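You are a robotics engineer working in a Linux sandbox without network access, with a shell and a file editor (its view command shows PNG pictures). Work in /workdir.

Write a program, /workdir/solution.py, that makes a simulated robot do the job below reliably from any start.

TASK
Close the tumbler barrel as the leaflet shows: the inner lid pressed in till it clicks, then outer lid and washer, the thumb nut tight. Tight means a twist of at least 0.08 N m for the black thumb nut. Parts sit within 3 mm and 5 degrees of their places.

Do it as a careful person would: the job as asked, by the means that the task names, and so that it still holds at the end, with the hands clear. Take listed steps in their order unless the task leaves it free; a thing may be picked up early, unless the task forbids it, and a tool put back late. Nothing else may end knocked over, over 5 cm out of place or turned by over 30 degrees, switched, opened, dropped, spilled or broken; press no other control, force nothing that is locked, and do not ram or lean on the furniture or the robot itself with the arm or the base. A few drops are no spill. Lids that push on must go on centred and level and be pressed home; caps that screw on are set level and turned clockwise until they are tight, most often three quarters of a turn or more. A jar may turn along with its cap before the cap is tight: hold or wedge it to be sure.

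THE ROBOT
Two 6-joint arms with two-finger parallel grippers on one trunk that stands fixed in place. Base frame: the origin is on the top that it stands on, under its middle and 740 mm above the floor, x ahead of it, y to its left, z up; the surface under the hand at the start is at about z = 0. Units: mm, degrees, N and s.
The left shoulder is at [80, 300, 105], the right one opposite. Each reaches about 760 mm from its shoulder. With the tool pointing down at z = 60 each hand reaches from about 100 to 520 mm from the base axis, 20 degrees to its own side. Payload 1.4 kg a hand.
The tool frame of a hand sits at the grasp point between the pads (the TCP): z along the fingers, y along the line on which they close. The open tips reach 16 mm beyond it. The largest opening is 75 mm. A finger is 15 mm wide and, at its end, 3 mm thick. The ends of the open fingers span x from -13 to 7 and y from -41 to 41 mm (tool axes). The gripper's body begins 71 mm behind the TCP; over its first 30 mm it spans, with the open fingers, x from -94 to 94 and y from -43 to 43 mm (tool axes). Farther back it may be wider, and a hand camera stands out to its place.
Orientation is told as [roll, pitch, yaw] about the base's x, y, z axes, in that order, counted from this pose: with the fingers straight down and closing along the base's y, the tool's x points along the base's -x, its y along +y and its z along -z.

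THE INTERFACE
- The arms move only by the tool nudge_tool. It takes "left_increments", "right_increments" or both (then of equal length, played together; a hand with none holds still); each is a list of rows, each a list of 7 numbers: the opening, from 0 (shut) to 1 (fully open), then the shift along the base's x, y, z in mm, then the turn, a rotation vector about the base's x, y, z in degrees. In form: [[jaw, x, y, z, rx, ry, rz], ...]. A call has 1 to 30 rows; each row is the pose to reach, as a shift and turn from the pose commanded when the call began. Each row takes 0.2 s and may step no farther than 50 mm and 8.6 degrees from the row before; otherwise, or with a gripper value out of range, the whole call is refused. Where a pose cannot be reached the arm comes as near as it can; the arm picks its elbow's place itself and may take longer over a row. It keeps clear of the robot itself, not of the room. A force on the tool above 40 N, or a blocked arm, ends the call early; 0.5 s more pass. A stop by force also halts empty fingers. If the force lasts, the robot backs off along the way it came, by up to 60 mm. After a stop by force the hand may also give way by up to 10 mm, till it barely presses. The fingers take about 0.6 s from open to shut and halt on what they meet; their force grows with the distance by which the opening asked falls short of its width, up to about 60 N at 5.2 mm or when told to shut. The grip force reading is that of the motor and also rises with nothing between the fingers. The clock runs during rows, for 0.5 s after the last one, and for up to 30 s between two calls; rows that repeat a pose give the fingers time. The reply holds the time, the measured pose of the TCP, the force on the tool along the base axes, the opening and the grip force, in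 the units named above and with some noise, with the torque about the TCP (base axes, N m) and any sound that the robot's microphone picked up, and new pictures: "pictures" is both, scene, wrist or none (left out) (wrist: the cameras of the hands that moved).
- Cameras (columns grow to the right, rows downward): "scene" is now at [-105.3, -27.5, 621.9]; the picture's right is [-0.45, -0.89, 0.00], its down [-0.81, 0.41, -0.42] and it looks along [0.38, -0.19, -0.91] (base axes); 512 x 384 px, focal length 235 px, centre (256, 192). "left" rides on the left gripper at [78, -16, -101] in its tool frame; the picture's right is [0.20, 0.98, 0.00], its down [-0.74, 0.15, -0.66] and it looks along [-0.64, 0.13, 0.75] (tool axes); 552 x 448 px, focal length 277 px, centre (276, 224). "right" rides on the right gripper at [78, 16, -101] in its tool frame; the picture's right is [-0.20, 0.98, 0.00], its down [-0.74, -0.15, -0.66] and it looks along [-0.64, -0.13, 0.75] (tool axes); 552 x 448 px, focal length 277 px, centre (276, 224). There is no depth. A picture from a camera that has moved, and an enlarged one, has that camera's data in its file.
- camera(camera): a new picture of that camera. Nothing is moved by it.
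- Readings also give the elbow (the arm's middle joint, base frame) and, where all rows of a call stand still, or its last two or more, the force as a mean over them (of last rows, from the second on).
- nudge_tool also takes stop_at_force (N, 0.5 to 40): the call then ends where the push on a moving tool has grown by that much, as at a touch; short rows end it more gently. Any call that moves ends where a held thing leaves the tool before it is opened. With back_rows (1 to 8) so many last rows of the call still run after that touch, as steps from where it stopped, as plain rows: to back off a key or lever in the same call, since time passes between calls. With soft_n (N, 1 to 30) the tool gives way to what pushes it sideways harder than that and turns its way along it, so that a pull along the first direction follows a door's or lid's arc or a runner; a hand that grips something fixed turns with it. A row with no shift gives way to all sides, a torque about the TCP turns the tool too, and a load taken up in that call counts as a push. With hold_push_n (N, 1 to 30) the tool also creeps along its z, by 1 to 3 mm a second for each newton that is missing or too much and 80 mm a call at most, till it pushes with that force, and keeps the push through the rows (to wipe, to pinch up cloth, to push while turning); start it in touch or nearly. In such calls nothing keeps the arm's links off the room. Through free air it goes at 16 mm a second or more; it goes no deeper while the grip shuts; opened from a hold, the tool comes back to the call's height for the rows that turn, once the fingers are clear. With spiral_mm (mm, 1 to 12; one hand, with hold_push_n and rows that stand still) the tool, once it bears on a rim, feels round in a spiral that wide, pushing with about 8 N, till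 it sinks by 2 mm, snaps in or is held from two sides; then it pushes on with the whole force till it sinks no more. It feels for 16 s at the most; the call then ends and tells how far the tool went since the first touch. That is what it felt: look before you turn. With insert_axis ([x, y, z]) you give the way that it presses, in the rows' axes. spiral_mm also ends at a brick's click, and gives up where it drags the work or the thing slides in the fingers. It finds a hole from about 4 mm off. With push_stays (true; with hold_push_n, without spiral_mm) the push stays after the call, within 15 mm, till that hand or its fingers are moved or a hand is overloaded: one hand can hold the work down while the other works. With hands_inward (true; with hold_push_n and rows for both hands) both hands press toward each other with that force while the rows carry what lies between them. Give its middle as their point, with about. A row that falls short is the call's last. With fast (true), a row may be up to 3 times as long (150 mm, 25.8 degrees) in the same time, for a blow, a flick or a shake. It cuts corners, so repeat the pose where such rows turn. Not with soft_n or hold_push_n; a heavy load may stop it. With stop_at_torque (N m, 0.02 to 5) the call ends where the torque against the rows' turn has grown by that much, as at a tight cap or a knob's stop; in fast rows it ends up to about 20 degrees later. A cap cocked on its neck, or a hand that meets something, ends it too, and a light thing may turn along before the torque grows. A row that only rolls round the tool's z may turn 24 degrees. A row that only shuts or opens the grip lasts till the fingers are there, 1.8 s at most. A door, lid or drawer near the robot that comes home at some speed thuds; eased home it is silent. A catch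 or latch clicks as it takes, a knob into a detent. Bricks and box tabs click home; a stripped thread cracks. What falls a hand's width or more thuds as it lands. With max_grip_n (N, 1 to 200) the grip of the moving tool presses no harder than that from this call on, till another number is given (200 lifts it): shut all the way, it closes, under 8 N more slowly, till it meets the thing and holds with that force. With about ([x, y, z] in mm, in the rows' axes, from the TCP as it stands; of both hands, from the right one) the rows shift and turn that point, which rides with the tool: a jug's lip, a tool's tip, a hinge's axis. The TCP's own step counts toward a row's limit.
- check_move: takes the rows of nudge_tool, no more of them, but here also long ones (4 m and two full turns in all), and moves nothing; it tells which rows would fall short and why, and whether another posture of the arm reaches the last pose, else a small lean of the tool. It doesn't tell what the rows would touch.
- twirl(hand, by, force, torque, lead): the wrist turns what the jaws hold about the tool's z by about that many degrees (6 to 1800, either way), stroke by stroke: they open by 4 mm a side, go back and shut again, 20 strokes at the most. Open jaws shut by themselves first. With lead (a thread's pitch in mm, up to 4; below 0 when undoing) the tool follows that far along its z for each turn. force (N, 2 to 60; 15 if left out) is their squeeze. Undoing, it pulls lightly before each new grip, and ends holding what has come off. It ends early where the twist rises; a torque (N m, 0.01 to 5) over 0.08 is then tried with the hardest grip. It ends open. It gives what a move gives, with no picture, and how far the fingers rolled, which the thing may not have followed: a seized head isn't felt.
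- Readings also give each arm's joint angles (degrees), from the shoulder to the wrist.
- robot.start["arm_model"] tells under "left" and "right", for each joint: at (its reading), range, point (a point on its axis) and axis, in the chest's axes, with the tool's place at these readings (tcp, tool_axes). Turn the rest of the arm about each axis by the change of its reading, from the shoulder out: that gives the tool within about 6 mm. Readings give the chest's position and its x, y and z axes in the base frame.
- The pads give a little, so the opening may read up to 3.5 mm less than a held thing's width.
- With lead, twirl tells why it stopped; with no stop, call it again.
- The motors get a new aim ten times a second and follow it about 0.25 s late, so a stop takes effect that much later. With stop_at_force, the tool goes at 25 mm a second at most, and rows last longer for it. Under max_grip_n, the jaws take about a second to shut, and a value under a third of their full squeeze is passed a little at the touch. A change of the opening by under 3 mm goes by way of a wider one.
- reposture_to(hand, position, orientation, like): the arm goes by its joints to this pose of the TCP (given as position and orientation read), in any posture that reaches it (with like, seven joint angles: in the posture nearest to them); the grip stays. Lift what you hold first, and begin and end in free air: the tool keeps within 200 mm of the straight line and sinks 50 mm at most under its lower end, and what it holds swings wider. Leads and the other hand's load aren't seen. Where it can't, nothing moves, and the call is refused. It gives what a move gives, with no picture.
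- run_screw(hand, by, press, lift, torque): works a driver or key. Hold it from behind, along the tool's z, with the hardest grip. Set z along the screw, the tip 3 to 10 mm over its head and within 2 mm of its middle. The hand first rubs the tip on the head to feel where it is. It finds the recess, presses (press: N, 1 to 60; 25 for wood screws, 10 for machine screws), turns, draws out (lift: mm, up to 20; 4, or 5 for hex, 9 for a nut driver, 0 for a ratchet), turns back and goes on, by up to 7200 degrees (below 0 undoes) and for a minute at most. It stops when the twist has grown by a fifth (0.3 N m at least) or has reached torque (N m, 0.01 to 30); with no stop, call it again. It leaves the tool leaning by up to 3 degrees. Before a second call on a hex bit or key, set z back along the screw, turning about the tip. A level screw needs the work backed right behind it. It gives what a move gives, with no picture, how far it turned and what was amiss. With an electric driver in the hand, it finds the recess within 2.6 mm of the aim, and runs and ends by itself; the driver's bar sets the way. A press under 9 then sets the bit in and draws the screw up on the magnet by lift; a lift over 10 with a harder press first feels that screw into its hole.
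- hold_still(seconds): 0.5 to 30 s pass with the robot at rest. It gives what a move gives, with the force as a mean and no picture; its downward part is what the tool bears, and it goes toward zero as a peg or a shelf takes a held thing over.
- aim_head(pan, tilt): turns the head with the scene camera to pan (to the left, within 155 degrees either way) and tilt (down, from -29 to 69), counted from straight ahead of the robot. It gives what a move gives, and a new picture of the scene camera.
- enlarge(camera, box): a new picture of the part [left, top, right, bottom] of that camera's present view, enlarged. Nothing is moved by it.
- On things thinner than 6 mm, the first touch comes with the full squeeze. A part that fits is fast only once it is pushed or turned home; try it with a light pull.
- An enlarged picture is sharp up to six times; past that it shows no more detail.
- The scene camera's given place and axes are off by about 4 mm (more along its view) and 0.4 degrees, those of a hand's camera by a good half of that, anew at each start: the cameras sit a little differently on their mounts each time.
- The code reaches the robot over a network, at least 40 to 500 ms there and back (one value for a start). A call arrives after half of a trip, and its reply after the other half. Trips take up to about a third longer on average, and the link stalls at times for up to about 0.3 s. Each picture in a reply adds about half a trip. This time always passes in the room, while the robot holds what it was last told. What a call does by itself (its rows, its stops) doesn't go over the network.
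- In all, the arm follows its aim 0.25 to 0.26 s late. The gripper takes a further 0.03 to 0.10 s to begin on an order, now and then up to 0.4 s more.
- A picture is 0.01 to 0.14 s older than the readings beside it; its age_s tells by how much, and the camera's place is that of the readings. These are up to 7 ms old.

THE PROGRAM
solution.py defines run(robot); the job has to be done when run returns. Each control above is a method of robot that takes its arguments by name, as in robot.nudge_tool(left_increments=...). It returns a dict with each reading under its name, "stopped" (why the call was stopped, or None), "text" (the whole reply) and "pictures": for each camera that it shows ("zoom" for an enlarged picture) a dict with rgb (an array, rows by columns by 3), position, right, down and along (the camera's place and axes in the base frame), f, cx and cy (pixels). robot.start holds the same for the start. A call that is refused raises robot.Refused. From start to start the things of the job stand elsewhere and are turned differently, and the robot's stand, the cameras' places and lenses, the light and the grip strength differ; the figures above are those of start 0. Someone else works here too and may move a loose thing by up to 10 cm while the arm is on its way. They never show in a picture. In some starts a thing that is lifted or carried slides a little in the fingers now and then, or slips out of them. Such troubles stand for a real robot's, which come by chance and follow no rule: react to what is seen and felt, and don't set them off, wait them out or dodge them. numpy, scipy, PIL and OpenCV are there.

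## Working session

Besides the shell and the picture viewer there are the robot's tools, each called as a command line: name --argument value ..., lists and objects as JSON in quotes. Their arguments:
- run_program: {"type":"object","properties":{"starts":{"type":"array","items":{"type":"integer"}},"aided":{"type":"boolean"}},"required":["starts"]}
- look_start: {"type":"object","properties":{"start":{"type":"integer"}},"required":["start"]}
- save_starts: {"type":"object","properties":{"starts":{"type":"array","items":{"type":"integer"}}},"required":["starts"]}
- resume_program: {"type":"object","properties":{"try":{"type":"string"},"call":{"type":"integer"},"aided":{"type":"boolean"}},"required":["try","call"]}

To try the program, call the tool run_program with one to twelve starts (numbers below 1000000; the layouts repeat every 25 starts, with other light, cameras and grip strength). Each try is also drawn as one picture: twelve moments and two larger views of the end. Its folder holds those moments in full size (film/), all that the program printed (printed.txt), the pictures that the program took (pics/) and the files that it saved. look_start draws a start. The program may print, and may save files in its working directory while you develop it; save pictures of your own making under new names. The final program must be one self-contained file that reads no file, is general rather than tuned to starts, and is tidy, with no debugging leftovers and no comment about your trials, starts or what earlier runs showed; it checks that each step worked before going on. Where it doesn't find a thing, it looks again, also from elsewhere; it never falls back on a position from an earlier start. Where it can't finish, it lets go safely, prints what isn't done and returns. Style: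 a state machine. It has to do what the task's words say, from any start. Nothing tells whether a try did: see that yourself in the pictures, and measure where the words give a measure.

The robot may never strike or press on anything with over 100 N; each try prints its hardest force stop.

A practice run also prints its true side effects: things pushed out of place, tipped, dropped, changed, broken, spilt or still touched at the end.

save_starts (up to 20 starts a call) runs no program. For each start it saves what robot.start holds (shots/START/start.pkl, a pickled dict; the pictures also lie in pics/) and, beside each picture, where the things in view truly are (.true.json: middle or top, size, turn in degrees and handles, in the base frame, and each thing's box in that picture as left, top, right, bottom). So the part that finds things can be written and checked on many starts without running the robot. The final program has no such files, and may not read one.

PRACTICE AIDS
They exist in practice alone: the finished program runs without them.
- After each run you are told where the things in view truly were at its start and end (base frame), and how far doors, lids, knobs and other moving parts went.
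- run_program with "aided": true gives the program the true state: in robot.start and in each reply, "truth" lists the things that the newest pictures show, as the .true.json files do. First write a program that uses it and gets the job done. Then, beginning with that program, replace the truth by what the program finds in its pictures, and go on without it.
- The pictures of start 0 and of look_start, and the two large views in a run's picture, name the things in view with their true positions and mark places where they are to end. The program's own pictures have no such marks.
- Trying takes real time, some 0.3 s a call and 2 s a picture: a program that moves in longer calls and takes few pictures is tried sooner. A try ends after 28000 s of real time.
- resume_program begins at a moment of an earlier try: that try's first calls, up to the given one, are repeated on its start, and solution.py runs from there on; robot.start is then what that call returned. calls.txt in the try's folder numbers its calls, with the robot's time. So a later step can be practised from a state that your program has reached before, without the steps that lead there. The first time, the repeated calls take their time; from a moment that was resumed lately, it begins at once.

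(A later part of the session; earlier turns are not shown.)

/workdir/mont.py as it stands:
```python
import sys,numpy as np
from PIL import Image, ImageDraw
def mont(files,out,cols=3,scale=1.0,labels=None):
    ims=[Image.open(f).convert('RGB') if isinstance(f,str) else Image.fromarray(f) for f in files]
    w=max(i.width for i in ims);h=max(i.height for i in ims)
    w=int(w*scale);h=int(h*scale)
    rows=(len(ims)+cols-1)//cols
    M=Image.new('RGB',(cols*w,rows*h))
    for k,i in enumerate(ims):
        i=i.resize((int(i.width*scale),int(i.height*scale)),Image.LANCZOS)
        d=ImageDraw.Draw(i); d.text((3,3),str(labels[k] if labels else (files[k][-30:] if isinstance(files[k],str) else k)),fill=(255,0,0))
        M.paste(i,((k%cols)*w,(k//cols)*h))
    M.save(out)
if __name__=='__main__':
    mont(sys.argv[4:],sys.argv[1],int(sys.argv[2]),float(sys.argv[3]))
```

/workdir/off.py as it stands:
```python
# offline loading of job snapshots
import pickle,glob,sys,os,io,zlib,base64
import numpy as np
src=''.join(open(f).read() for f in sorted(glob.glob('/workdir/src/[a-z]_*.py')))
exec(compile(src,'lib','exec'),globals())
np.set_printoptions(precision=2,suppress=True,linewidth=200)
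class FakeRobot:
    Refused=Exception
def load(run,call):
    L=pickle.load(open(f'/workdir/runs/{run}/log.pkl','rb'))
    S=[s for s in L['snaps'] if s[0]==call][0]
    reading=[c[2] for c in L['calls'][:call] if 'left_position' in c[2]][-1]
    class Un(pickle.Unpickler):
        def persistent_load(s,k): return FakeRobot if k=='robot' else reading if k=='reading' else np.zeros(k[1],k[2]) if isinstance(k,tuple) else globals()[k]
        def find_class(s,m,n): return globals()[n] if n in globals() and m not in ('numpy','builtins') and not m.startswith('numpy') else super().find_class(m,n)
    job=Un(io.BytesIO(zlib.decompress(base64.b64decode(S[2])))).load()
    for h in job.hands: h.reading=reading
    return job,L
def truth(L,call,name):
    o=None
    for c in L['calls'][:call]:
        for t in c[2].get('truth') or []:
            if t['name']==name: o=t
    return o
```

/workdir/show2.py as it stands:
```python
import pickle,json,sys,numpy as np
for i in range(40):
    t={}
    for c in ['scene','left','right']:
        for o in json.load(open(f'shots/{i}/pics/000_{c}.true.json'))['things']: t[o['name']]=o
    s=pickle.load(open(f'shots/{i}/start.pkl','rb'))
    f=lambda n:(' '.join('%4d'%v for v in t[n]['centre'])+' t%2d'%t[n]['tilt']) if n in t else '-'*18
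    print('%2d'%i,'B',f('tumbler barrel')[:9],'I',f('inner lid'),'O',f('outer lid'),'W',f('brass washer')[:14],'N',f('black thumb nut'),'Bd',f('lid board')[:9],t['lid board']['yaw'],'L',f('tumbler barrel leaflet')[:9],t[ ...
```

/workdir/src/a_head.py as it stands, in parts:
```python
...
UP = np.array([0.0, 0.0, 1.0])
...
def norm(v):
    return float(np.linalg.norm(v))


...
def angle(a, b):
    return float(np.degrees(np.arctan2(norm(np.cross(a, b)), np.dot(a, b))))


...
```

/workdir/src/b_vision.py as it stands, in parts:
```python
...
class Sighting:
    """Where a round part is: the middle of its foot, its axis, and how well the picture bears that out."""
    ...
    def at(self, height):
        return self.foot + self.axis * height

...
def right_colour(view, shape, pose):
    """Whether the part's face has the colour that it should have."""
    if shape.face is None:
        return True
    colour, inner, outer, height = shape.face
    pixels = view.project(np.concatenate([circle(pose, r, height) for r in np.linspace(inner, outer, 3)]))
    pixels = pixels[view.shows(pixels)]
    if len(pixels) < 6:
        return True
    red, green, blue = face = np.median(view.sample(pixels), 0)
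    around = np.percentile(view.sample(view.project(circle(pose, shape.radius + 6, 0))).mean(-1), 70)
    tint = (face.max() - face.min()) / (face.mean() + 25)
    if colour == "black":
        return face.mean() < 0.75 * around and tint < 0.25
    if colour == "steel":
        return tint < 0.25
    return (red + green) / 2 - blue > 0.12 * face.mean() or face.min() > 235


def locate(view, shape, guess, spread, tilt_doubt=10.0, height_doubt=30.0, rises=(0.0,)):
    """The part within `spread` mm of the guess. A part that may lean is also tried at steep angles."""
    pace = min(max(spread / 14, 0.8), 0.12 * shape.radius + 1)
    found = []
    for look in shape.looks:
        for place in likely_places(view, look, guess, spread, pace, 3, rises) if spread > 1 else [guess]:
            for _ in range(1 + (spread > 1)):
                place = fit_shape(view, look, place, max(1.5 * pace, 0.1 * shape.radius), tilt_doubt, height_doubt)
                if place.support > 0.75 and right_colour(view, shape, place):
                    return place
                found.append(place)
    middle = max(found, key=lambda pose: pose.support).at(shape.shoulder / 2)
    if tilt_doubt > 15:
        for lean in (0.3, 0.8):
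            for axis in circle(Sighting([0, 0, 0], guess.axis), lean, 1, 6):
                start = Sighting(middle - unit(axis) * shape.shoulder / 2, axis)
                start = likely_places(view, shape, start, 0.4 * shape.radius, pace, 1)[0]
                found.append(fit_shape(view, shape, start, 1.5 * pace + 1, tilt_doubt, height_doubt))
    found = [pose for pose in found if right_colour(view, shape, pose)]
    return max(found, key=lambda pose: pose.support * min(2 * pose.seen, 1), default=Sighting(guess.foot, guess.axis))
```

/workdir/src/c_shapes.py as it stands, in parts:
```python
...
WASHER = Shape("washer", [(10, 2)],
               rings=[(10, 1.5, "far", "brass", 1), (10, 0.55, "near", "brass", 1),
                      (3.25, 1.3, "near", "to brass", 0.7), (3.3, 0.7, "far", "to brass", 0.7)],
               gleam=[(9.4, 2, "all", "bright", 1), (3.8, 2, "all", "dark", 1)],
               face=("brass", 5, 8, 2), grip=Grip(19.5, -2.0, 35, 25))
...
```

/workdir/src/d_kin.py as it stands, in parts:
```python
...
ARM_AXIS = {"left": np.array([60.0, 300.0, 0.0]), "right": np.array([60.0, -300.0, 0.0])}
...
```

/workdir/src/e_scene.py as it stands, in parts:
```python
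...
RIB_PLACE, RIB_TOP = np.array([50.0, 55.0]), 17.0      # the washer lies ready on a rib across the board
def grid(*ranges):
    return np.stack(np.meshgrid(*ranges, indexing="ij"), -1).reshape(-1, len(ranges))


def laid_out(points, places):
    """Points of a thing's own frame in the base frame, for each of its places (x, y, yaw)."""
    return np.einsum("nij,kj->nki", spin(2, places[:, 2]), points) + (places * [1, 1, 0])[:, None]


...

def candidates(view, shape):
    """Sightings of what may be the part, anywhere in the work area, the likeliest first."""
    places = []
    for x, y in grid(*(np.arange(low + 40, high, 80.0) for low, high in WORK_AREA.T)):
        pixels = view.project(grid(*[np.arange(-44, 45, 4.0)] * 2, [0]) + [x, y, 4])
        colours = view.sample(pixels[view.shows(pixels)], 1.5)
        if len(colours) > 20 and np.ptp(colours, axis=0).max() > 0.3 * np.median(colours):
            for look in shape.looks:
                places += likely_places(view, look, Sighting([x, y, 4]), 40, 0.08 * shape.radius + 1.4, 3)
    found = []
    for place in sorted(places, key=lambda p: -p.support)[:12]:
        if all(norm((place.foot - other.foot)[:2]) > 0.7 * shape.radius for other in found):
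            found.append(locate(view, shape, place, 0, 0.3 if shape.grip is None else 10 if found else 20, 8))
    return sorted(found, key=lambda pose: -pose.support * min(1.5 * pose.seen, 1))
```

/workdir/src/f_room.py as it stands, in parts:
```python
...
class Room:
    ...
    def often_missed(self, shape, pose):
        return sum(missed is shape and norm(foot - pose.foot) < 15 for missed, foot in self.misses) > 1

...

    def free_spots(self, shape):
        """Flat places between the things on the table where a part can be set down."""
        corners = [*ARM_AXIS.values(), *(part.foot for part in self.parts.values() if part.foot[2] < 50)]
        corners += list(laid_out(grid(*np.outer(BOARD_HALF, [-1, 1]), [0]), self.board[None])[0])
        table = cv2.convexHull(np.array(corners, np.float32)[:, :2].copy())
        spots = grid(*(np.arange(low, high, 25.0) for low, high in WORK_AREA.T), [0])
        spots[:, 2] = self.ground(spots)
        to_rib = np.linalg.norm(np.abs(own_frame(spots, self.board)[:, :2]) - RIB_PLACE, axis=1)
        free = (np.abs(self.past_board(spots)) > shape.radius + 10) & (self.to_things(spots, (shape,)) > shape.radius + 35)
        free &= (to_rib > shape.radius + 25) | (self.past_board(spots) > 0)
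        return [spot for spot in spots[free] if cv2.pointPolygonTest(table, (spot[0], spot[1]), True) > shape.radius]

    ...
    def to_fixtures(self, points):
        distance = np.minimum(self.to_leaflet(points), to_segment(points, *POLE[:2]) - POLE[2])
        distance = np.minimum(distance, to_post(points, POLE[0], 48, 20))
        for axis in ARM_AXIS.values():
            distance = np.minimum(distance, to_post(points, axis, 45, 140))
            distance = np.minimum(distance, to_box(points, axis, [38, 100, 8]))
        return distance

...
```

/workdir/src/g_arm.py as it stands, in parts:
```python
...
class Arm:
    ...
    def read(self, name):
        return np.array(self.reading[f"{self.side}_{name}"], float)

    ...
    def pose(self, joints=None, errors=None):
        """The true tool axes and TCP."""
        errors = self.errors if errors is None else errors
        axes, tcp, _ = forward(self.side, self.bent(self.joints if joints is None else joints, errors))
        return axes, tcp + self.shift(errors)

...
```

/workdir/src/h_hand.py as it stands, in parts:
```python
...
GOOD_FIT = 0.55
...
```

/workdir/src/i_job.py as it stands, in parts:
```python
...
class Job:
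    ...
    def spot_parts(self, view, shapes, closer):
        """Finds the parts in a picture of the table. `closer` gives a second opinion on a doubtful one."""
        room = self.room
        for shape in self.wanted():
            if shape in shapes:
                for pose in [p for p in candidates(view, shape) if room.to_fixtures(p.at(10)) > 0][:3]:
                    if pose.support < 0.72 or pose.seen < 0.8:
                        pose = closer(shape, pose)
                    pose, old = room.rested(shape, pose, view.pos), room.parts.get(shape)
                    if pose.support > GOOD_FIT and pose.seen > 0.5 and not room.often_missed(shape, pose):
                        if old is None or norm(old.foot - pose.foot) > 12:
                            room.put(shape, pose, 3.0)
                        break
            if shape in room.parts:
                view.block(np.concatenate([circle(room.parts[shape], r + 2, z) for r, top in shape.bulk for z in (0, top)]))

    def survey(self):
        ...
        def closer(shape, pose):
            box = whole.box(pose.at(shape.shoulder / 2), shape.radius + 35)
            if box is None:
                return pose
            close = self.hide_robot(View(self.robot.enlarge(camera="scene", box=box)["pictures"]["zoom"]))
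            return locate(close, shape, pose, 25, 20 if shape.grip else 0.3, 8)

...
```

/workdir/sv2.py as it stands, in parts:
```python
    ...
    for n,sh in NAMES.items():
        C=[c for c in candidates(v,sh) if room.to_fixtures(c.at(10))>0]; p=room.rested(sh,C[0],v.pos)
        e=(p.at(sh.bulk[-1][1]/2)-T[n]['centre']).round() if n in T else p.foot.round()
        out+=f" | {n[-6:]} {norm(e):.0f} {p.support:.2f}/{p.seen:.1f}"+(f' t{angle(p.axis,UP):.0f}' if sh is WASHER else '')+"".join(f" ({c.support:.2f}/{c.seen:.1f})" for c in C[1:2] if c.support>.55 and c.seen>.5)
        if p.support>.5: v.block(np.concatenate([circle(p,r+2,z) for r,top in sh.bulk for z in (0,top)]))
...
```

View /workdir/v/a.png

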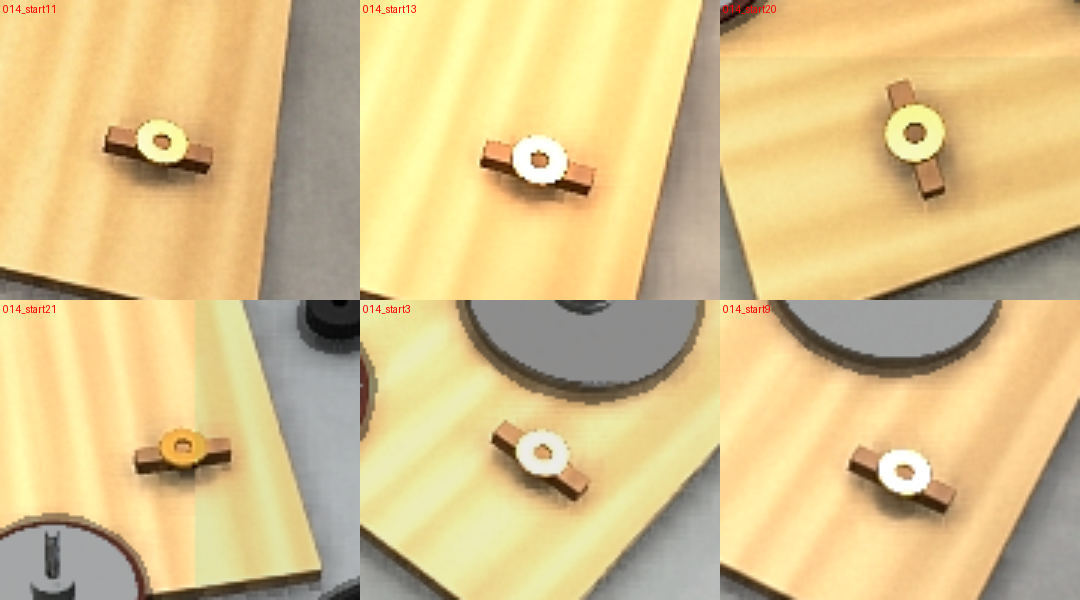

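```bash
cd /workdir; python3 - <<'EOF'
s=open('src/b_vision.py').read()
s=s.replace("return (red + green) / 2 - blue > 0.12 * face.mean() or face.min() > 235","return (red + green) / 2 - blue > 0.12 * face.mean() or face.mean() > max(around, 200)")
open('src/b_vision.py','w').write(s)
s=open('src/e_scene.py').read()
s=s.replace('''def candidates(view, shape):
    """Sightings of what may be the part, anywhere in the work area, the likeliest first."""
''','''def candidates(view, shape, hints=()):
    """Sightings of what may be the part, at the hinted places or anywhere in the work area, the likeliest first."""
''')
s=s.replace('''    found = []
    for place in sorted(places, key=lambda p: -p.support)[:12]:
''','''    found = [locate(view, shape, Sighting(hint), 18, 10, 8) for hint in hints]
    found = [pose for pose in found if pose.support > 0.5]
    for place in sorted(places, key=lambda p: -p.support)[:12]:
''')
s=s.replace("0.3 if shape.grip is None else 10 if found else 20, 8))","0.3 if shape.grip is None else 10 if found or shape is WASHER else 20, 8))")
open('src/e_scene.py','w').write(s)
s=open('src/f_room.py').read()
s=s.replace('''    def free_spots(self, shape):''','''    def hints(self, shape):
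        """Where a part is likely to lie."""
        if shape is not WASHER or self.board is None:
            return []
        return laid_out(grid(*np.outer(RIB_PLACE, [-1, 1]), [RIB_TOP]), self.board[None])[0]

    def could_lie(self, shape, pose):
        """Whether a sighting on the table is to be believed."""
        return (self.to_fixtures(pose.at(10)) > 0 and min(norm(pose.foot - axis) for axis in ARM_AXIS.values()) < 620
                and (shape is not WASHER or angle(pose.axis, UP) < 30) and not self.often_missed(shape, pose))

    def free_spots(self, shape):''')
open('src/f_room.py','w').write(s)
s=open('src/i_job.py').read()
s=s.replace("for pose in [p for p in candidates(view, shape) if room.to_fixtures(p.at(10)) > 0][:3]:","for pose in [p for p in candidates(view, shape, room.hints(shape)) if room.could_lie(shape, p)][:3]:")
s=s.replace("if pose.support > GOOD_FIT and pose.seen > 0.5 and not room.often_missed(shape, pose):","if pose.support > GOOD_FIT and pose.seen > 0.5 and room.could_lie(shape, pose):")
s=s.replace("return locate(close, shape, pose, 25, 20 if shape.grip else 0.3, 8)","return locate(close, shape, pose, 25, lean_doubt(shape), 8)")
open('src/i_job.py','w').write(s)
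s=open('src/e_scene.py').read()
s=s.replace("0.3 if shape.grip is None else 10 if found or shape is WASHER else 20, 8))","min(lean_doubt(shape), 10 if found else 90), 8))")
s=s.replace('''def candidates(''','''def lean_doubt(shape):
    """How far a part may lean as it lies on the table."""
    return 0.3 if shape.grip is None else 10.0 if shape is WASHER else 20.0


def candidates(''')
open('src/e_scene.py','w').write(s)
s=open('sv2.py').read()
s=s.replace("C=[c for c in candidates(v,sh) if room.to_fixtures(c.at(10))>0]","C=[c for c in candidates(v,sh,room.hints(sh)) if room.could_lie(sh,c)]").replace("if n in T else p.foot.round()","if n in T else np.zeros(1)")
s=s.replace("out+=f\" | {n[-6:]}","if sh is WASHER: out+=f\" | {n[-6:]}")
open('sv2.py','w').write(s)
EOF
python3 sv2.py | paste - - 
```

```text
Traceback (most recent call last):
  File "/workdir/sv2.py", line 22, in <module>
    C=[c for c in candidates(v,sh,room.hints(sh)) if room.could_lie(sh,c)]; p=room.rested(sh,C[0],v.pos)
                                                     ~~~~~~~~~~~~~~^^^^^^
  File "lib", line 702, in could_lie
  File "lib", line 635, in often_missed
AttributeError: 'Room' object has no attribute 'misses'
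```

```bash
cd /workdir; sed -n '/== carry inner/,/== choose outer/p' runs/014_start21/log.txt | cut -c1-190; echo; sed -n '/== carry thumb/,/== screw/p' runs/014_start9/log.txt | cut -c1-190
```

```text
[49] == carry inner lid right t=81
[51]  look 15 INNER foot [-0.01 -0.16 25.26] off [-0.05 -0.01  0.01] tilt 0.1 sup 0.80 seen 0.81 at [ 268.98 -291.74  124.72]
[52]  look 16 BARREL foot [  3.53  74.68 144.5 ] off [ 0.14 -1.28  0.29] tilt 0.4 sup 0.94 seen 0.84 at [ 246.7  -230.69   -0.2 ]
[54]  look 17 INNER foot [-0.02 -0.15 25.29] off [-0.01  0.01  0.02] tilt 0.0 sup 0.79 seen 0.81 at [ 245.54 -231.53  100.29]
[54] == insert inner lid right t=88
[55]  look 18 BARREL foot [ -2.58   3.27 125.38] off [-0.23  1.13 -0.02] tilt 0.1 sup 0.92 seen 0.54 at [ 246.81 -228.03    0.17]
[68] lowered, left 6.6 tcp [ 246.22 -227.42  103.59] roll -1 F [3.2 0.  3.5] M [ 0.03  0.18 -0.02] w 16.8
[69] sunk, left 10.2 tcp [ 245.84 -228.51  103.18] roll -1 F [1.  0.8 1.3] M [ 0.11  0.12 -0.06] w 16.8
[70]  look 19 INNER foot [-0.02 -0.12 25.39] off [-0.01  0.03  0.1 ] tilt 0.2 sup 0.66 seen 0.81 at [ 245.76 -228.56   77.79]
[80] lowered, left 7.1 tcp [ 244.65 -227.9   104.18] roll -2 F [1.2 0.  4.4] M [-0.01  0.17  0.02] w 16.8
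[82] sunk, left 9.4 tcp [ 245.42 -228.31  102.49] roll -1 F [0.9 0.5 6.4] M [-0.01  0.25  0.  ] w 16.8
[83]  look 20 INNER foot [ 0.5  -0.03 25.34] off [ 0.53  0.08 -0.04] tilt 2.3 sup 0.64 seen 0.81 at [ 244.96 -228.58   77.14]
[101] lowered, left -0.4 tcp [ 245.68 -227.8    96.68] roll -2 F [ 1.3 -0.5 10. ] M [-0.07  0.32  0.02] w 16.8
[103] HEARD snap
[104] sunk, left -1.2 tcp [ 246.17 -227.71   91.88] roll -2 F [ 1.6  0.8 17.8] M [0.   0.08 0.03] w 16.8
[105]  look 21 INNER foot [ 0.25 -0.03 24.76] off [-0.26  0.01 -0.58] tilt 0.7 sup 0.67 seen 0.81 at [ 246.73 -227.7    67.12]
[105] == press inner lid right t=150
[105] == let_go inner lid right t=150
[109] == inspect inner lid right t=157
[110]  look 22 WITH_INNER foot [  6.23  -0.58 140.28] off [ 0.22  0.78 -0.22] tilt 0.1 sup 0.93 seen 0.98 at [ 246.48 -228.49    0.36]
[111]  look 23 INNER foot [ 3.58 -1.13 72.71] off [ 0.12 -0.24  0.25] tilt 0.2 sup 0.77 seen 0.99 at [ 246.71 -228.61   67.99]
[111] == choose outer lid right t=157

[198] == carry thumb nut right t=324
[200]  look 50 NUT foot [-0.44 -0.09 16.67] off [-0.07  0.09 -0.14] tilt 0.4 sup 0.88 seen 0.72 at [141.41 -47.22 116.38]
[201]  look 51 WITH_OUTER foot [ 25.75 -48.66 130.88] off [-0.    0.78 -0.3 ] tilt 0.6 sup 0.87 seen 0.99 at [174.86 -86.15   0.39]
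[203]  look 52 NUT foot [-0.53 -0.13 16.79] off [-0.09 -0.03  0.12] tilt 0.2 sup 0.89 seen 0.73 at [175.35 -74.73 121.7 ]
[203] == insert thumb nut right t=334
[204]  look 53 WITH_OUTER foot [  7.04  -3.93 138.5 ] off [ 0.44 -0.99 -0.44] tilt 0.5 sup 0.85 seen 0.85 at [175.5  -86.2    0.23]
[205]  look 54 STUD_TIP foot [10.31 -5.04 26.43] off [ 0.41 -1.01  0.01] tilt 0.0 sup 0.68 seen 0.74 at [176.56 -86.8  112.35]
[214] lowered, left 6.6 tcp [175.58 -87.05 127.85] roll 9 F [2.6 3.6 7.3] M [-0.08  0.    0.  ] w 26.6
[215] sunk, left 15.4 tcp [175.29 -87.14 127.65] roll 9 F [0.3 0.6 5.7] M [-0.02 -0.03  0.  ] w 26.6
[216]  look 55 NUT foot [-0.36 -0.11 16.59] off [ 0.17  0.02 -0.2 ] tilt 0.1 sup 0.87 seen 0.73 at [175.52 -87.   111.05]
[226] lowered, left 6.7 tcp [175.27 -88.39 127.73] roll 9 F [0.7 1.6 3.8] M [-0.01  0.01  0.02] w 26.6
[227] sunk, left 15.5 tcp [175.27 -88.58 127.53] roll 9 F [0.5 0.6 5.2] M [ 0.04 -0.05  0.01] w 26.6
[228]  look 56 NUT foot [-0.15 -0.06 16.35] off [ 0.21  0.04 -0.24] tilt 0.1 sup 0.87 seen 0.72 at [175.45 -88.55 111.18]
[239] lowered, left -0.5 tcp [176.06 -84.88 120.27] roll 9 F [0.1 0.8 0.8] M [-0.02  0.09 -0.03] w 26.6
[241] sunk, left 5.0 tcp [176.34 -85.79 116.77] roll 9 F [1.1 2.2 6.1] M [-0.07  0.31 -0.03] w 26.6
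[242]  look 57 NUT foot [ 0.27  0.29 15.76] off [ 0.42  0.36 -0.59] tilt 2.4 sup 0.67 seen 0.72 at [175.97 -86.17 101.02]
[242] == screw thumb nut right t=383
```

```bash
cd /workdir; sed -i 's/        job,_=load(run,L\[.snaps.\]\[1\]\[0\]); job.hide_robot(v)/        job,_=load(run,L["snaps"][1][0]); job.room.misses=[]; job.hide_robot(v)/' sv.py; python3 sv2.py | paste - - - ; cat > st.py <<'EOF'
import sys,glob,re
for f in sorted(glob.glob(f'runs/{sys.argv[1]}_*/log.txt')):
    out=[];cur=None
    for l in open(f):
        m=re.search(r'== (\w+) (.*) (left|right) t=(\d+)',l)
        if m:
            cur=m[1]; t=m[4]
            if cur in('insert',): out.append(m[2][:3].upper()+m[3][0]+':')
            elif cur in('set_aside','sweep','search_barrel','give_up','finish'): out.append('<'+cur+'>')
        elif 'TROUBLE' in l: out.append('!'+l.split('TROUBLE')[1].strip()[:48]+'!')
        elif 'HEARD' in l: out.append(l.split()[-1])
        elif 'sunk' in l and cur=='insert': out.append(l.split()[3])
        elif 'STOP' in l: out.append('T' if 'torque' in l else 'STOP('+l[20:90].strip()+')')
        elif 'Traceback' in l or 'REFUSED' in l: out.append('EXC')
        last=l
    print(f.split('/')[1][4:],' '.join(out),'t='+t,last.split()[0])
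EOF
python3 st.py 014 | cut -c1-420
```

```text
013_start11 | washer 9 0.85/1.0 t3 (0.85/1.0) 11.5	013_start20 | washer 7 0.91/1.0 t1 12.2	013_start21 | washer 1 0.70/1.0 t14 9.2
013_start3 | washer 1 0.82/1.0 t4 (0.82/1.0) 10.1	013_start9 | washer 9 0.81/1.0 t5 (0.80/1.0) 11.3	014_start11 | washer 9 0.88/1.0 t3 (0.88/1.0) 8.6
014_start13 | washer 4 0.84/1.0 t3 (0.84/1.0) 10.1	014_start20 | washer 7 0.93/1.0 t0 10.6	014_start21 | washer 1 0.70/1.0 t13 10.1
014_start3 | washer 1 0.83/1.0 t4 (0.83/1.0) 10.3	014_start9 | washer 9 0.82/1.0 t6 (0.81/1.0) 10.5	009_start0 | washer 6 0.78/1.0 t6 (0.75/1.0) 8.8
009_start1 | washer 8 0.86/1.0 t4 9.6	009_start10 | washer 0 0.81/1.0 t6 (0.80/1.0) 9.8	009_start13 | washer 0 0.87/1.0 t3 (0.86/1.0) 10.5
009_start16 | washer 5 0.83/1.0 t8 10.3	009_start19 | washer 7 0.60/1.0 t11 (0.59/1.0) 8.4	009_start2 | washer 6 0.83/1.0 t3 (0.80/1.0) 9.0
009_start22 | washer 4 0.58/1.0 t13 (0.57/1.0) 9.3	009_start23 | washer 0 0.86/1.0 t5 9.5	009_start4 | washer 6 0.91/1.0 t3 9.4
009_start5 | washer 1 0.76/1.0 t4 (0.75/1.0) 9.9	009_start6 | washer 11 0.87/1.0 t2 (0.87/1.0) 11.5	
start11 INNr: 1.4 snap OUTr: 5.5 !the washer cannot be brought to the barrel! !the washer cannot be brought to the barrel! <sweep> WASr: 0.6 THUr: 5.1 T T <finish> t=589 [381]
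start13 !the barrel is not where it was! INNr: 0.3 snap OUTr: 22.2 !the washer cannot be brought to the barrel! !the washer cannot be brought to the barrel! <sweep> WASr: 2.9 THUr: 5.1 T T T <finish> t=703 [417]
start20 INNl: -1.1 snap OUTl: 3.9 !the washer cannot be brought to the barrel! !the washer cannot be brought to the barrel! <sweep> !there is no place to set the washer down! !there is no place to set the washer down! !the washer cannot be brought to the barrel! <sweep> !the right hand's camera does not find the parts! !the right hand's camera does not find the parts! !the right hand's camera does not find the parts!
start21 INNr: 10.2 9.4 snap -1.2 <set_aside> OUTr: 5.5 WASr: 2.7 THUr: 5.8 T T <finish> t=730 [455]
start3 INNr: snap -1.3 OUTr: 0.5 !the washer cannot be brought to the barrel! <sweep> !the washer is not where it was! <sweep> !the washer is not where it was! <sweep> !the washer is not where it was! <sweep> !the fingers missed the washer! WASr: 2.6 THUr: 5.5 T T <finish> t=1078 [756]
start9 INNr: 1.3 snap !the outer lid is not where it was! OUTr: 5.8 !the washer cannot be brought to the barrel! <sweep> WASr: 3.6 THUr: 15.4 15.5 5.0 T T <finish> t=719 [389]
```

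```bash
cd /workdir; for s in 21 13; do sed -n '/== screw/,$p' runs/014_start$s/log.txt | cut -c1-170 | tail -22; done; python3 - <<'EOF'
import pickle
L=pickle.load(open('/workdir/runs/014_start21/log.pkl','rb'))
print([ (c[0],[k for k in c[2] if k!='truth']) for c in L['calls'] if c[0]=='enlarge'][20])
print([c[2]['text'] for c in L['calls'] if c[0]=='enlarge'][20][:600])
EOF
```

```text
[417]  look 75 NUT foot [ 1.46  3.17 19.52] off [ 0.41 -0.18  0.63] tilt 0.1 sup 0.76 seen 1.00 at [ 245.1  -227.29   95.69]
[422] wheel 109>-71 at -71 tcp [ 244.15 -228.9   113.58] roll -79 F [ 0.7 -1.4  5.2] M [0.01 0.1  0.06] w 26.2
[422] ([243.0, -227.0, 103.0], 111.0, 0, [96.0, 110.0]) ([243.0, -227.0, 40.0], -167.0) -25.0 -23.0
[425] wheel -72>111 at 110 tcp [ 243.83 -226.18  115.7 ] roll 77 F [2.7 3.1 3.4] M [ 0.05 -0.03 -0.06] w 39.3
[426]  look 76 NUT foot [ 2.73 -0.5  20.42] off [1.62 0.25 0.56] tilt 0.1 sup 0.73 seen 1.00 at [ 245.14 -228.48   95.26]
[435] wheel 111>-69 at -67 tcp [ 242.47 -226.5   113.39] roll -76 F [1.6 0.  5.6] M [ 0.06 -0.02  0.19] w 26.2
[435] ([240.0, -225.0, 102.0], -67.0, 0, [95.0, 109.0]) ([240.0, -225.0, 40.0], -173.0) -31.0 -29.0
[438] wheel -67>110 at 110 tcp [ 247.32 -224.64  115.72] roll 77 F [2.  0.1 1.3] M [ 0.03 -0.05 -0.02] w 39.3
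[439]  look 77 NUT foot [-1.35  5.46 21.07] off [-3.29  1.83  0.98] tilt 0.1 sup 0.77 seen 1.00 at [ 242.   -224.93   94.58]
[444] STOP stopped in row 3 (right hand): the torque grew by the amount asked; the commanded pose is now the measured one
[444] wheel 110>-70 at 95 tcp [ 243.25 -225.84  113.64] roll 62 F [1.1 1.  0.7] M [-0.07 -0.01  0.  ] w 26.4
[444] ([241.0, -225.0, 102.0], -83.0, 0, [95.0, 109.0]) ([241.0, -225.0, 40.0], 178.0) -41.0 -38.0
[446] wheel 95>95 at 95 tcp [ 241.83 -224.66  114.22] roll 62 F [ 0.6  0.7 -0.1] M [-0.04  0.01  0.03] w 39.3
[447]  look 78 NUT foot [ 1.57 -0.9  19.46] off [ 1.61 -0.99  0.18] tilt 0.0 sup 0.73 seen 1.00 at [ 242.84 -226.21   94.77]
[451] STOP stopped in row 3 (right hand): the torque grew by the amount asked; the commanded pose is now the measured one
[451] wheel 95>45 at 94 tcp [ 243.29 -225.68  114.13] roll 62 F [ 0.1  0.  -0.2] M [ 0.03 -0.03  0.02] w 26.2
[451] ([241.0, -226.0, 102.0], -83.0, 0, [95.0, 109.0]) ([241.0, -226.0, 40.0], 179.0) -42.0 -38.0
[452] == let_go thumb nut right t=728
[453] == inspect thumb nut right t=730
[454]  look 79 CLOSED foot [  0.75   0.53 141.2 ] off [-2.98  2.37 -0.9 ] tilt 0.7 sup 0.79 seen 0.96 at [ 243.65 -225.49   -0.76]
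[455]  look 80 NUT foot [ 1.12  0.37 45.79] off [ 0.4  -0.48 -0.23] tilt 0.5 sup 0.72 seen 1.00 at [ 243.19 -226.13   94.65]
[455] == finish [] right t=730
[385] wheel 179>-1 at 0 tcp [  58.83 -104.22  113.33] roll -75 F [1.2 0.  5.2] M [-0.07  0.03  0.13] w 26.3
[385] ([58.0, -107.0, 102.0], 37.0, 0, [95.0, 109.0]) ([59.0, -107.0, 40.0], 119.0) 123.0 -57.0
[388] wheel 0>180 at 180 tcp [  58.62 -101.97  114.67] roll 79 F [0.6 1.1 1.1] M [-0.02  0.01  0.  ] w 39.2
[389]  look 83 NUT foot [ 0.59  2.2  20.53] off [0.39 0.15 0.5 ] tilt 0.1 sup 0.69 seen 1.00 at [  59.29 -104.06   94.13]
[395] STOP stopped in row 3 (right hand): the torque grew by the amount asked; the commanded pose is now the measured one
[395] wheel 180>0 at 176 tcp [  59.18 -102.18  112.2 ] roll 75 F [-1.4  3.4  1.8] M [ 0.11 -0.18 -0.02] w 26.6
[395] ([59.0, -105.0, 102.0], 38.0, 0, [95.0, 109.0]) ([59.0, -105.0, 40.0], 125.0) 127.0 -52.0
[397] wheel 175>175 at 175 tcp [  57.91 -104.4   113.18] roll 74 F [0.6 1.  0.2] M [0.02 0.02 0.03] w 39.5
[398]  look 84 NUT foot [ 1.23 -2.24 19.31] off [ 0.37 -1.84  0.11] tilt 0.2 sup 0.72 seen 1.00 at [  59.23 -102.15   93.87]
[404] STOP stopped in row 24 (right hand): the torque grew by the amount asked; the commanded pose is now the measured one
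[404] wheel 175>125 at 134 tcp [  59.92 -102.55  111.01] roll 39 F [ 0.   0.  -0.2] M [ 0.11 -0.04  0.  ] w 26.3
[404] ([59.0, -105.0, 102.0], 28.0, 0, [95.0, 109.0]) ([59.0, -105.0, 40.0], 123.0) 117.0 -54.0
[406] wheel 134>134 at 134 tcp [  59.99 -102.58  112.35] roll 38 F [-0.3  1.1 -0.7] M [-0.04  0.01  0.01] w 39.2
[407]  look 85 NUT foot [ 0.65 -0.45 17.86] off [ 1.47 -0.6  -0.49] tilt 0.2 sup 0.72 seen 1.00 at [  60.78 -102.87   94.49]
[413] STOP stopped in row 3 (right hand): the torque grew by the amount asked; the commanded pose is now the measured one
[413] wheel 134>84 at 134 tcp [  59.91 -102.84  114.75] roll 39 F [-0.6  0.1  0. ] M [ 0.   -0.02 -0.02] w 26.3
[413] ([60.0, -105.0, 102.0], 28.0, 0, [95.0, 109.0]) ([60.0, -105.0, 40.0], 123.0) 117.0 -54.0
[414] == let_go thumb nut right t=702
[415] == inspect thumb nut right t=703
[416]  look 86 CLOSED foot [  1.44   1.44 141.33] off [ 0.48 -1.82  0.22] tilt 0.3 sup 0.73 seen 0.96 at [  59.57 -103.57   -0.91]
[417]  look 87 NUT foot [ 0.71  0.3  46.51] off [-0.05 -0.56  0.13] tilt 0.6 sup 0.70 seen 1.00 at [  59.96 -103.02   93.93]
[417] == finish [] right t=703
('enlarge', ['stopped', 'text', '6.00 times; it has an f, cx and cy of its own'])
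6.00 times; it has an f, cx and cy of its own
```

```bash
cd /workdir; python3 show2.py | cut -c1-200
```

```text
 0 B  117  -50 I  265 -209   31 t 0 O  349 -360   19 t 0 W -------------- N   30 -148    7 t 0 Bd  309 -268 -39.0 L  418    5 -55.0 f 234.8 276.8
 1 B  220  138 I  205    1   31 t 0 O  232 -212   17 t10 W  114  -48   18 N   63  130    7 t 0 Bd  173  -93 -85.0 L  440   52 -95.0 f 201.0 276.8
 2 B  117  -57 I  306 -167   31 t 0 O  406 -384   16 t 8 W -------------- N  288 -466    7 t 0 Bd  321 -279 -43.0 L  372    7 -43.0 f 242.4 276.8
 3 B  126  -47 I  284 -166   31 t 0 O  297 -297   19 t 0 W  227 -254   18 N  432 -414    7 t 0 Bd  300 -266 -57.0 L  386   11 -51.0 f 260.3 276.8
 4 B  175  212 I  242  -51   31 t 0 O  234 -195   19 t 0 W  117  -52   18 N  281   93    7 t 0 Bd  179  -93 -81.0 L  436   63 -89.0 f 221.1 276.8
 5 B  111  -68 I  224 -148   28 t10 O  411 -350   16 t 8 W -------------- N  335 -160    7 t 0 Bd  286 -289 -37.0 L  394    9 -47.0 f 221.5 276.8
 6 B  132  -68 I  320 -273   31 t 0 O  358 -413   18 t11 W  235 -296   18 N  434 -340   16 t 0 Bd  309 -303 -53.0 L  395   17 -41.0 f 263.2 276.8
 7 B   94  -95 I  318 -208   31 t 0 O  403 -283   19 t 0 W  238 -314   18 N  232 -163    7 t 0 Bd  311 -304 -40.0 L  368   21 -45.0 f 262.4 276.8
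 8 B   82  -66 I  298 -161   31 t 0 O  413 -309   19 t 0 W -------------- N  368 -385   16 t 0 Bd  329 -296 -38.0 L  403   14 -38.0 f 193.0 276.8
 9 B  183  -90 I  320 -169   31 t 0 O  326 -329   19 t 0 W -------------- N  304 -431   16 t 0 Bd  306 -295 -46.0 L  370    7 -48.0 f 210.1 276.8
10 B  107  -76 I  308 -236   31 t 0 O  463 -418   15 t 7 W -------------- N ------------------ Bd  309 -369 -49.0 L  368  -50 -42.0 f 210.8 276.8
11 B  124 -107 I  257 -188   31 t 0 O  405 -278   19 t 0 W -------------- N  335 -387   16 t 0 Bd  311 -310 -30.0 L  400   14 -42.0 f 205.8 276.8
12 B  184 -131 I  276 -242   31 t 0 O  403 -383   17 t 9 W  220 -322   18 N  319 -134    7 t 0 Bd  294 -315 -42.0 L  374    8 -47.0 f 258.6 276.8
13 B    9 -151 I  231 -132   31 t 0 O  337 -244   19 t 0 W -------------- N   63   54    7 t 0 Bd  264 -224 -33.0 L  338   63 -50.0 f 197.1 276.8
14 B   89  -88 I  304 -214   31 t 0 O  404 -337   19 t 0 W  226 -313   18 N  321 -400   16 t 0 Bd  300 -305 -41.0 L  379  -25 -46.0 f 261.3 276.8
15 B   90 -127 I  253 -178   31 t 0 O  346 -302   19 t 0 W -------------- N  389 -455    7 t 0 Bd  303 -270 -53.0 L  372  -14 -46.0 f 211.1 276.8
16 B  214  184 I   71  116   22 t 0 O  209 -234   15 t 8 W  132  -49   18 N  278   59    7 t 0 Bd  188  -97 -88.0 L  419   59 -87.0 f 213.8 276.8
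17 B  179  223 I  271   17   30 t15 O  153 -125   19 t 0 W  109  -20   18 N  289  -56    7 t 0 Bd  164  -70 -90.0 L  443   93 -83.0 f 233.8 276.8
18 B  196  -90 I  265 -232   31 t 0 O  436 -370   15 t 7 W -------------- N   24 -127    7 t 0 Bd  299 -311 -52.0 L  382   19 -47.0 f 200.7 276.8
19 B  280  -95 I  487 -119   31 t 0 O  599 -127   19 t 0 W  448 -210   18 N  217 -192    7 t 0 Bd  490 -149 8.0 L  339  135 12.0 f 240.2 276.8
20 B  194  238 I  216   29   31 t 0 O  185 -139   19 t 0 W  122  -33   18 N   71   89    7 t 0 Bd  181  -79 -85.0 L  444   85 -91.0 f 247.5 276.8
21 B  245 -227 I  358 -128   31 t 0 O  568 -103   19 t 0 W  414 -198   18 N  480 -289    7 t 0 Bd  469 -147 -5.0 L  319   96 2.0 f 250.2 276.8
22 B  179 -205 I  316 -158   22 t 0 O  601 -117   19 t 0 W  428 -204   18 N  555 -272   11 t39 Bd  484 -155 -7.0 L  313  115 -2.0 f 230.1 276.8
23 B  198  161 I  204   14   31 t 0 O  201 -186   19 t 0 W -------------- N  124   37    9 t23 Bd  165  -87 -89.0 L  402   94 -94.0 f 200.6 276.8
24 B  117  -67 I  244 -226   31 t 0 O  413 -388   19 t 0 W -------------- N ------------------ Bd  323 -310 -62.0 L  396    3 -43.0 f 205.5 276.8
25 B  117  -50 I  265 -209   31 t 0 O  349 -360   19 t 0 W  236 -280   18 N   30 -148    7 t 0 Bd  309 -268 -39.0 L  418    5 -55.0 f 256.9 276.8
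26 B  220  138 I  205    1   31 t 0 O  232 -212   17 t10 W  114  -48   18 N   63  130    7 t 0 Bd  173  -93 -85.0 L  440   52 -95.0 f 255.4 276.8
27 B  117  -57 I  306 -167   31 t 0 O  406 -384   16 t 8 W  247 -285   18 N  288 -466    7 t 0 Bd  321 -279 -43.0 L  372    7 -43.0 f 259.7 276.8
28 B  126  -47 I  284 -166   31 t 0 O  297 -297   19 t 0 W -------------- N  432 -414    7 t 0 Bd  300 -266 -57.0 L  386   11 -51.0 f 241.9 276.8
29 B  175  212 I  242  -51   31 t 0 O  234 -195   19 t 0 W -------------- N  281   93    7 t 0 Bd  179  -93 -81.0 L  436   63 -89.0 f 208.9 276.8
30 B  111  -68 I  224 -148   28 t10 O  411 -350   16 t 8 W  213 -302   18 N  335 -160    7 t 0 Bd  286 -289 -37.0 L  394    9 -47.0 f 242.9 276.8
31 B  132  -68 I  320 -273   31 t 0 O  358 -413   18 t11 W -------------- N  434 -340   16 t 0 Bd  309 -303 -53.0 L  395   17 -41.0 f 232.1 276.8
32 B   94  -95 I  318 -208   31 t 0 O  403 -283   19 t 0 W -------------- N  232 -163    7 t 0 Bd  311 -304 -40.0 L  368   21 -45.0 f 239.5 276.8
33 B   82  -66 I  298 -161   31 t 0 O  413 -309   19 t 0 W -------------- N  368 -385   16 t 0 Bd  329 -296 -38.0 L  403   14 -38.0 f 222.9 276.8
34 B  183  -90 I  320 -169   31 t 0 O  326 -329   19 t 0 W -------------- N  304 -431   16 t 0 Bd  306 -295 -46.0 L  370    7 -48.0 f 217.0 276.8
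35 B  107  -76 I  308 -236   31 t 0 O  463 -418   15 t 7 W -------------- N ------------------ Bd  309 -369 -49.0 L  368  -50 -42.0 f 205.9 276.8
36 B  124 -107 I  257 -188   31 t 0 O  405 -278   19 t 0 W -------------- N  335 -387   16 t 0 Bd  311 -310 -30.0 L  400   14 -42.0 f 206.4 276.8
37 B  184 -131 I  276 -242   31 t 0 O  403 -383   17 t 9 W -------------- N  319 -134    7 t 0 Bd  294 -315 -42.0 L  374    8 -47.0 f 258.0 276.8
38 B    9 -151 I  231 -132   31 t 0 O  337 -244   19 t 0 W -------------- N   63   54    7 t 0 Bd  264 -224 -33.0 L  338   63 -50.0 f 198.9 276.8
39 B   89  -88 I  304 -214   31 t 0 O  404 -337   19 t 0 W -------------- N  321 -400   16 t 0 Bd  300 -305 -41.0 L  379  -25 -46.0 f 245.1 276.8
```

```bash
cd /workdir; ls runs/014_start13 runs/014_start13/film; cat runs/014_start13/printed.txt; tail -5 runs/014_start13/calls.txt | cut -c1-300; cat vc.py; python3 vc.py 014_start13 384 414 | cut -c1-220
```

```text
runs/014_start13:
calls.txt
film
film.png
log.pkl
log.txt
pics
printed.txt
solution.py

runs/014_start13/film:
00_0s.png
01_43s.png
02_74s.png
03_110s.png
04_139s.png
05_187s.png
06_228s.png
07_316s.png
08_391s.png
09_538s.png
10_635s.png
11_712s.png
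Trouble: the barrel is not where it was
Trouble: the washer cannot be brought to the barrel
Trouble: the washer cannot be brought to the barrel
The barrel is closed.
415 703.4 s nudge_tool
416 703.6 s enlarge
417 704.2 s enlarge
418 707.9 s nudge_tool
419 711.4 s nudge_tool
# vc.py run from to
import pickle,sys,numpy as np
np.set_printoptions(precision=1,suppress=True,linewidth=200)
C=pickle.load(open(f'runs/{sys.argv[1]}/log.pkl','rb'))['calls']
for i in range(int(sys.argv[2]),min(int(sys.argv[3]),len(C))):
    n,k,r=C[i]
    if n in('enlarge','camera','check_move'): continue
    s='left' if 'left_increments' in k or k.get('hand')=='left' else 'right'
    rows=k.get(s+'_increments'); o={a:b for a,b in k.items() if 'incr' not in a}
    print(i+1,n[:5],s[0],'' if rows is None else f"{len(rows)}x j{rows[-1][0]*75:.0f} {np.array(rows[-1][1:])}",o or '','p',r[s+'_position'],r[s+'_orientation'],'F',r.get(s+'_mean force',r[s+'_ft_force']),'M',r[s+'_ft_torque'],'w',r[s+'_grip_width'],r[s+'_gripper_force'],(r['stopped'] or '')[:60])
385 nudge r 24x j0 [   3.3   -3.6    0.9   -2.2   -5.  -179.9] {'stop_at_torque': 0.14} p [55.5, -103.8, 115.7] [0.3, 0.6, 3.4] F [1.2, 0.0, 5.2] M [-0.07, 0.03, 0.13] w 26.3 15.9 
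386 nudge r 4x j0 [-0.3  5.3  8.2  1.7  0.1  1.2]  p [56.0, -104.1, 116.1] [0.1, 0.7, 3.4] F [-3.2, -6.4, 0.3] M [0.18, -0.09, -0.08] w 26.3 16.6 
387 nudge r 1x j39 [0. 0. 0. 0. 0. 0.]  p [55.9, -102.4, 116.3] [0.2, 0.7, 3.5] F [-0.23, -1.27, -1.65] M [0.0, -0.01, 0.01] w 39.2 0.1 
388 nudge r 24x j39 [  -2.9    3.8   -0.2   -2.4    1.3 -179.9]  p [52.3, -98.0, 116.0] [-0.9, -0.6, -177.2] F [0.6, 1.1, 1.1] M [-0.02, 0.01, 0.0] w 39.2 0.1 
390 nudge r 2x j39 [ 0.1 -2.  -1.2 -0.3  0.2  0.7]  p [51.9, -99.0, 115.2] [-0.8, -0.9, -176.1] F [-0.5, 1.1, 0.5] M [0.02, 0.0, -0.02] w 39.2 0.0 
391 nudge r 2x j39 [ 0.4 -0.8 -0.3 -0.2 -0.  -0.3]  p [52.0, -99.6, 115.2] [-0.6, -0.9, -176.1] F [-0.3, 0.0, -0.1] M [0.01, 0.03, 0.0] w 39.2 0.1 
392 nudge r 2x j39 [ 0.3 -0.3 -0.3 -0.  -0.  -0.3]  p [52.0, -99.8, 114.9] [-0.5, -0.8, -176.2] F [0.6, 1.7, 0.2] M [0.04, -0.02, -0.02] w 39.2 0.1 
393 nudge r 1x j0 [0. 0. 0. 0. 0. 0.] {'max_grip_n': 20.0} p [53.2, -100.8, 114.4] [-0.4, -0.7, -176.5] F [-0.4, 0.61, 0.82] M [0.09, 0.06, 0.03] w 26.3 16.2 
394 nudge r 4x j0 [ 0.3 -5.9 -9.6 -2.2 -0.  -0.3]  p [52.6, -100.6, 113.8] [-0.5, -1.1, -176.4] F [-2.6, 0.4, 7.3] M [-0.04, -0.12, -0.01] w 26.3 16.2 
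395 nudge r 24x j0 [   3.3   -3.5    1.6   -2.2   -5.  -179.9] {'stop_at_torque': 0.14} p [53.1, -98.2, 113.4] [-0.3, -0.8, 178.6] F [-1.4, 3.4, 1.8] M [0.11, -0.18, -0.02] w 26.6 18.3 stopped in row 3 (right hand): the 
396 nudge r 1x j39 [0. 0. 0. 0. 0. 0.]  p [52.5, -99.7, 113.8] [-0.8, -1.1, 178.5] F [-0.11, 2.17, 1.36] M [0.0, -0.03, 0.03] w 39.5 0.0 
397 nudge r 2x j39 [-0.5 -1.8  1.3  0.2  0.1 -0.1]  p [51.8, -100.4, 114.5] [-0.9, -1.2, 178.2] F [0.6, 1.0, 0.2] M [0.02, 0.02, 0.03] w 39.5 0.1 
399 nudge r 2x j39 [ 1.5  2.2  0.2 -0.4 -0.3  0.3]  p [53.4, -100.3, 114.1] [-0.5, -1.1, 178.6] F [0.1, -1.3, -1.7] M [0.04, -0.01, 0.0] w 39.5 0.0 
400 nudge r 2x j39 [-0.1  1.7  0.5  0.  -0.2 -0.1]  p [53.1, -98.7, 114.3] [-0.5, -1.1, 178.5] F [-0.7, -1.8, -1.0] M [0.01, -0.01, 0.0] w 39.5 0.1 
401 nudge r 2x j39 [ 0.1  0.4  0.3  0.  -0.2 -0. ]  p [53.5, -98.5, 114.7] [-0.5, -0.7, 178.6] F [-0.3, 0.6, -0.4] M [0.05, 0.03, 0.03] w 39.5 0.0 
402 nudge r 1x j0 [0. 0. 0. 0. 0. 0.] {'max_grip_n': 20.0} p [54.2, -98.6, 114.8] [-0.4, -0.8, 178.3] F [-0.1, -0.86, -0.51] M [0.21, -0.1, -0.06] w 26.6 16.3 
403 nudge r 4x j0 [-0.4 -5.2 -8.9 -2.2  0.2 -0.1]  p [53.8, -98.9, 114.1] [0.1, -0.6, 178.4] F [-0.7, 0.8, 5.4] M [0.09, 0.0, 0.0] w 26.6 16.6 
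404 nudge r 27x j0 [  2.2   1.4   0.5  -0.2  -1.2 -50. ] {'stop_at_torque': 0.14} p [55.8, -98.9, 111.7] [0.7, -0.3, 137.5] F [0.0, 0.0, -0.2] M [0.11, -0.04, 0.0] w 26.3 16.5 stopped in row 24 (right hand): the torque g
405 nudge r 1x j39 [0. 0. 0. 0. 0. 0.]  p [55.7, -99.1, 111.5] [0.8, -0.3, 137.1] F [-0.17, -0.09, -0.39] M [-0.02, 0.0, -0.01] w 39.2 0.1 
406 nudge r 2x j39 [-0.6  0.4  2.6  0.9  0.1 -0.4]  p [55.9, -98.9, 113.1] [0.4, -0.7, 136.7] F [-0.3, 1.1, -0.7] M [-0.04, 0.01, 0.01] w 39.2 0.0 
408 nudge r 2x j39 [ 0.2 -0.4  1.8  0.4  0.1  0.4]  p [55.5, -99.1, 114.9] [0.1, -1.1, 136.9] F [0.1, 0.6, -3.1] M [0.04, 0.02, -0.03] w 39.2 0.0 
409 nudge r 2x j39 [ 0.5 -0.2  0.  -0.  -0.   0.2]  p [55.4, -98.8, 114.7] [0.0, -1.2, 136.9] F [0.2, 1.4, 0.7] M [0.01, 0.0, 0.01] w 39.2 0.0 
410 nudge r 2x j39 [ 0.6 -0.4  0.2 -0.2 -0.   0.2]  p [56.0, -98.9, 114.9] [0.1, -1.1, 137.2] F [-0.6, 1.5, -0.4] M [0.01, -0.01, -0.05] w 39.2 0.1 
411 nudge r 1x j0 [0. 0. 0. 0. 0. 0.] {'max_grip_n': 20.0} p [55.7, -99.1, 115.6] [0.0, -1.4, 137.3] F [-0.61, 1.48, 0.46] M [0.09, -0.06, -0.09] w 26.3 15.8 
412 nudge r 4x j0 [-0.2 -4.2 -7.5 -1.9 -0.  -0.1]  p [55.0, -99.1, 115.3] [-0.2, -1.3, 137.7] F [0.7, 5.3, 9.5] M [-0.13, 0.12, 0.09] w 26.3 15.9 
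413 nudge r 27x j0 [  2.1  -0.7  -0.2  -0.4  -1.1 -50. ] {'stop_at_torque': 0.14} p [55.8, -99.1, 115.6] [-0.1, -1.3, 137.0] F [-0.6, 0.1, 0.0] M [0.0, -0.02, -0.02] w 26.3 16.1 stopped in row 3 (right hand): the torque 
414 nudge r 1x j39 [0. 0. 0. 0. 0. 0.]  p [55.9, -99.0, 115.5] [-0.2, -1.3, 136.9] F [-0.25, 0.85, 1.15] M [-0.02, 0.0, 0.01] w 39.2 0.1 
```

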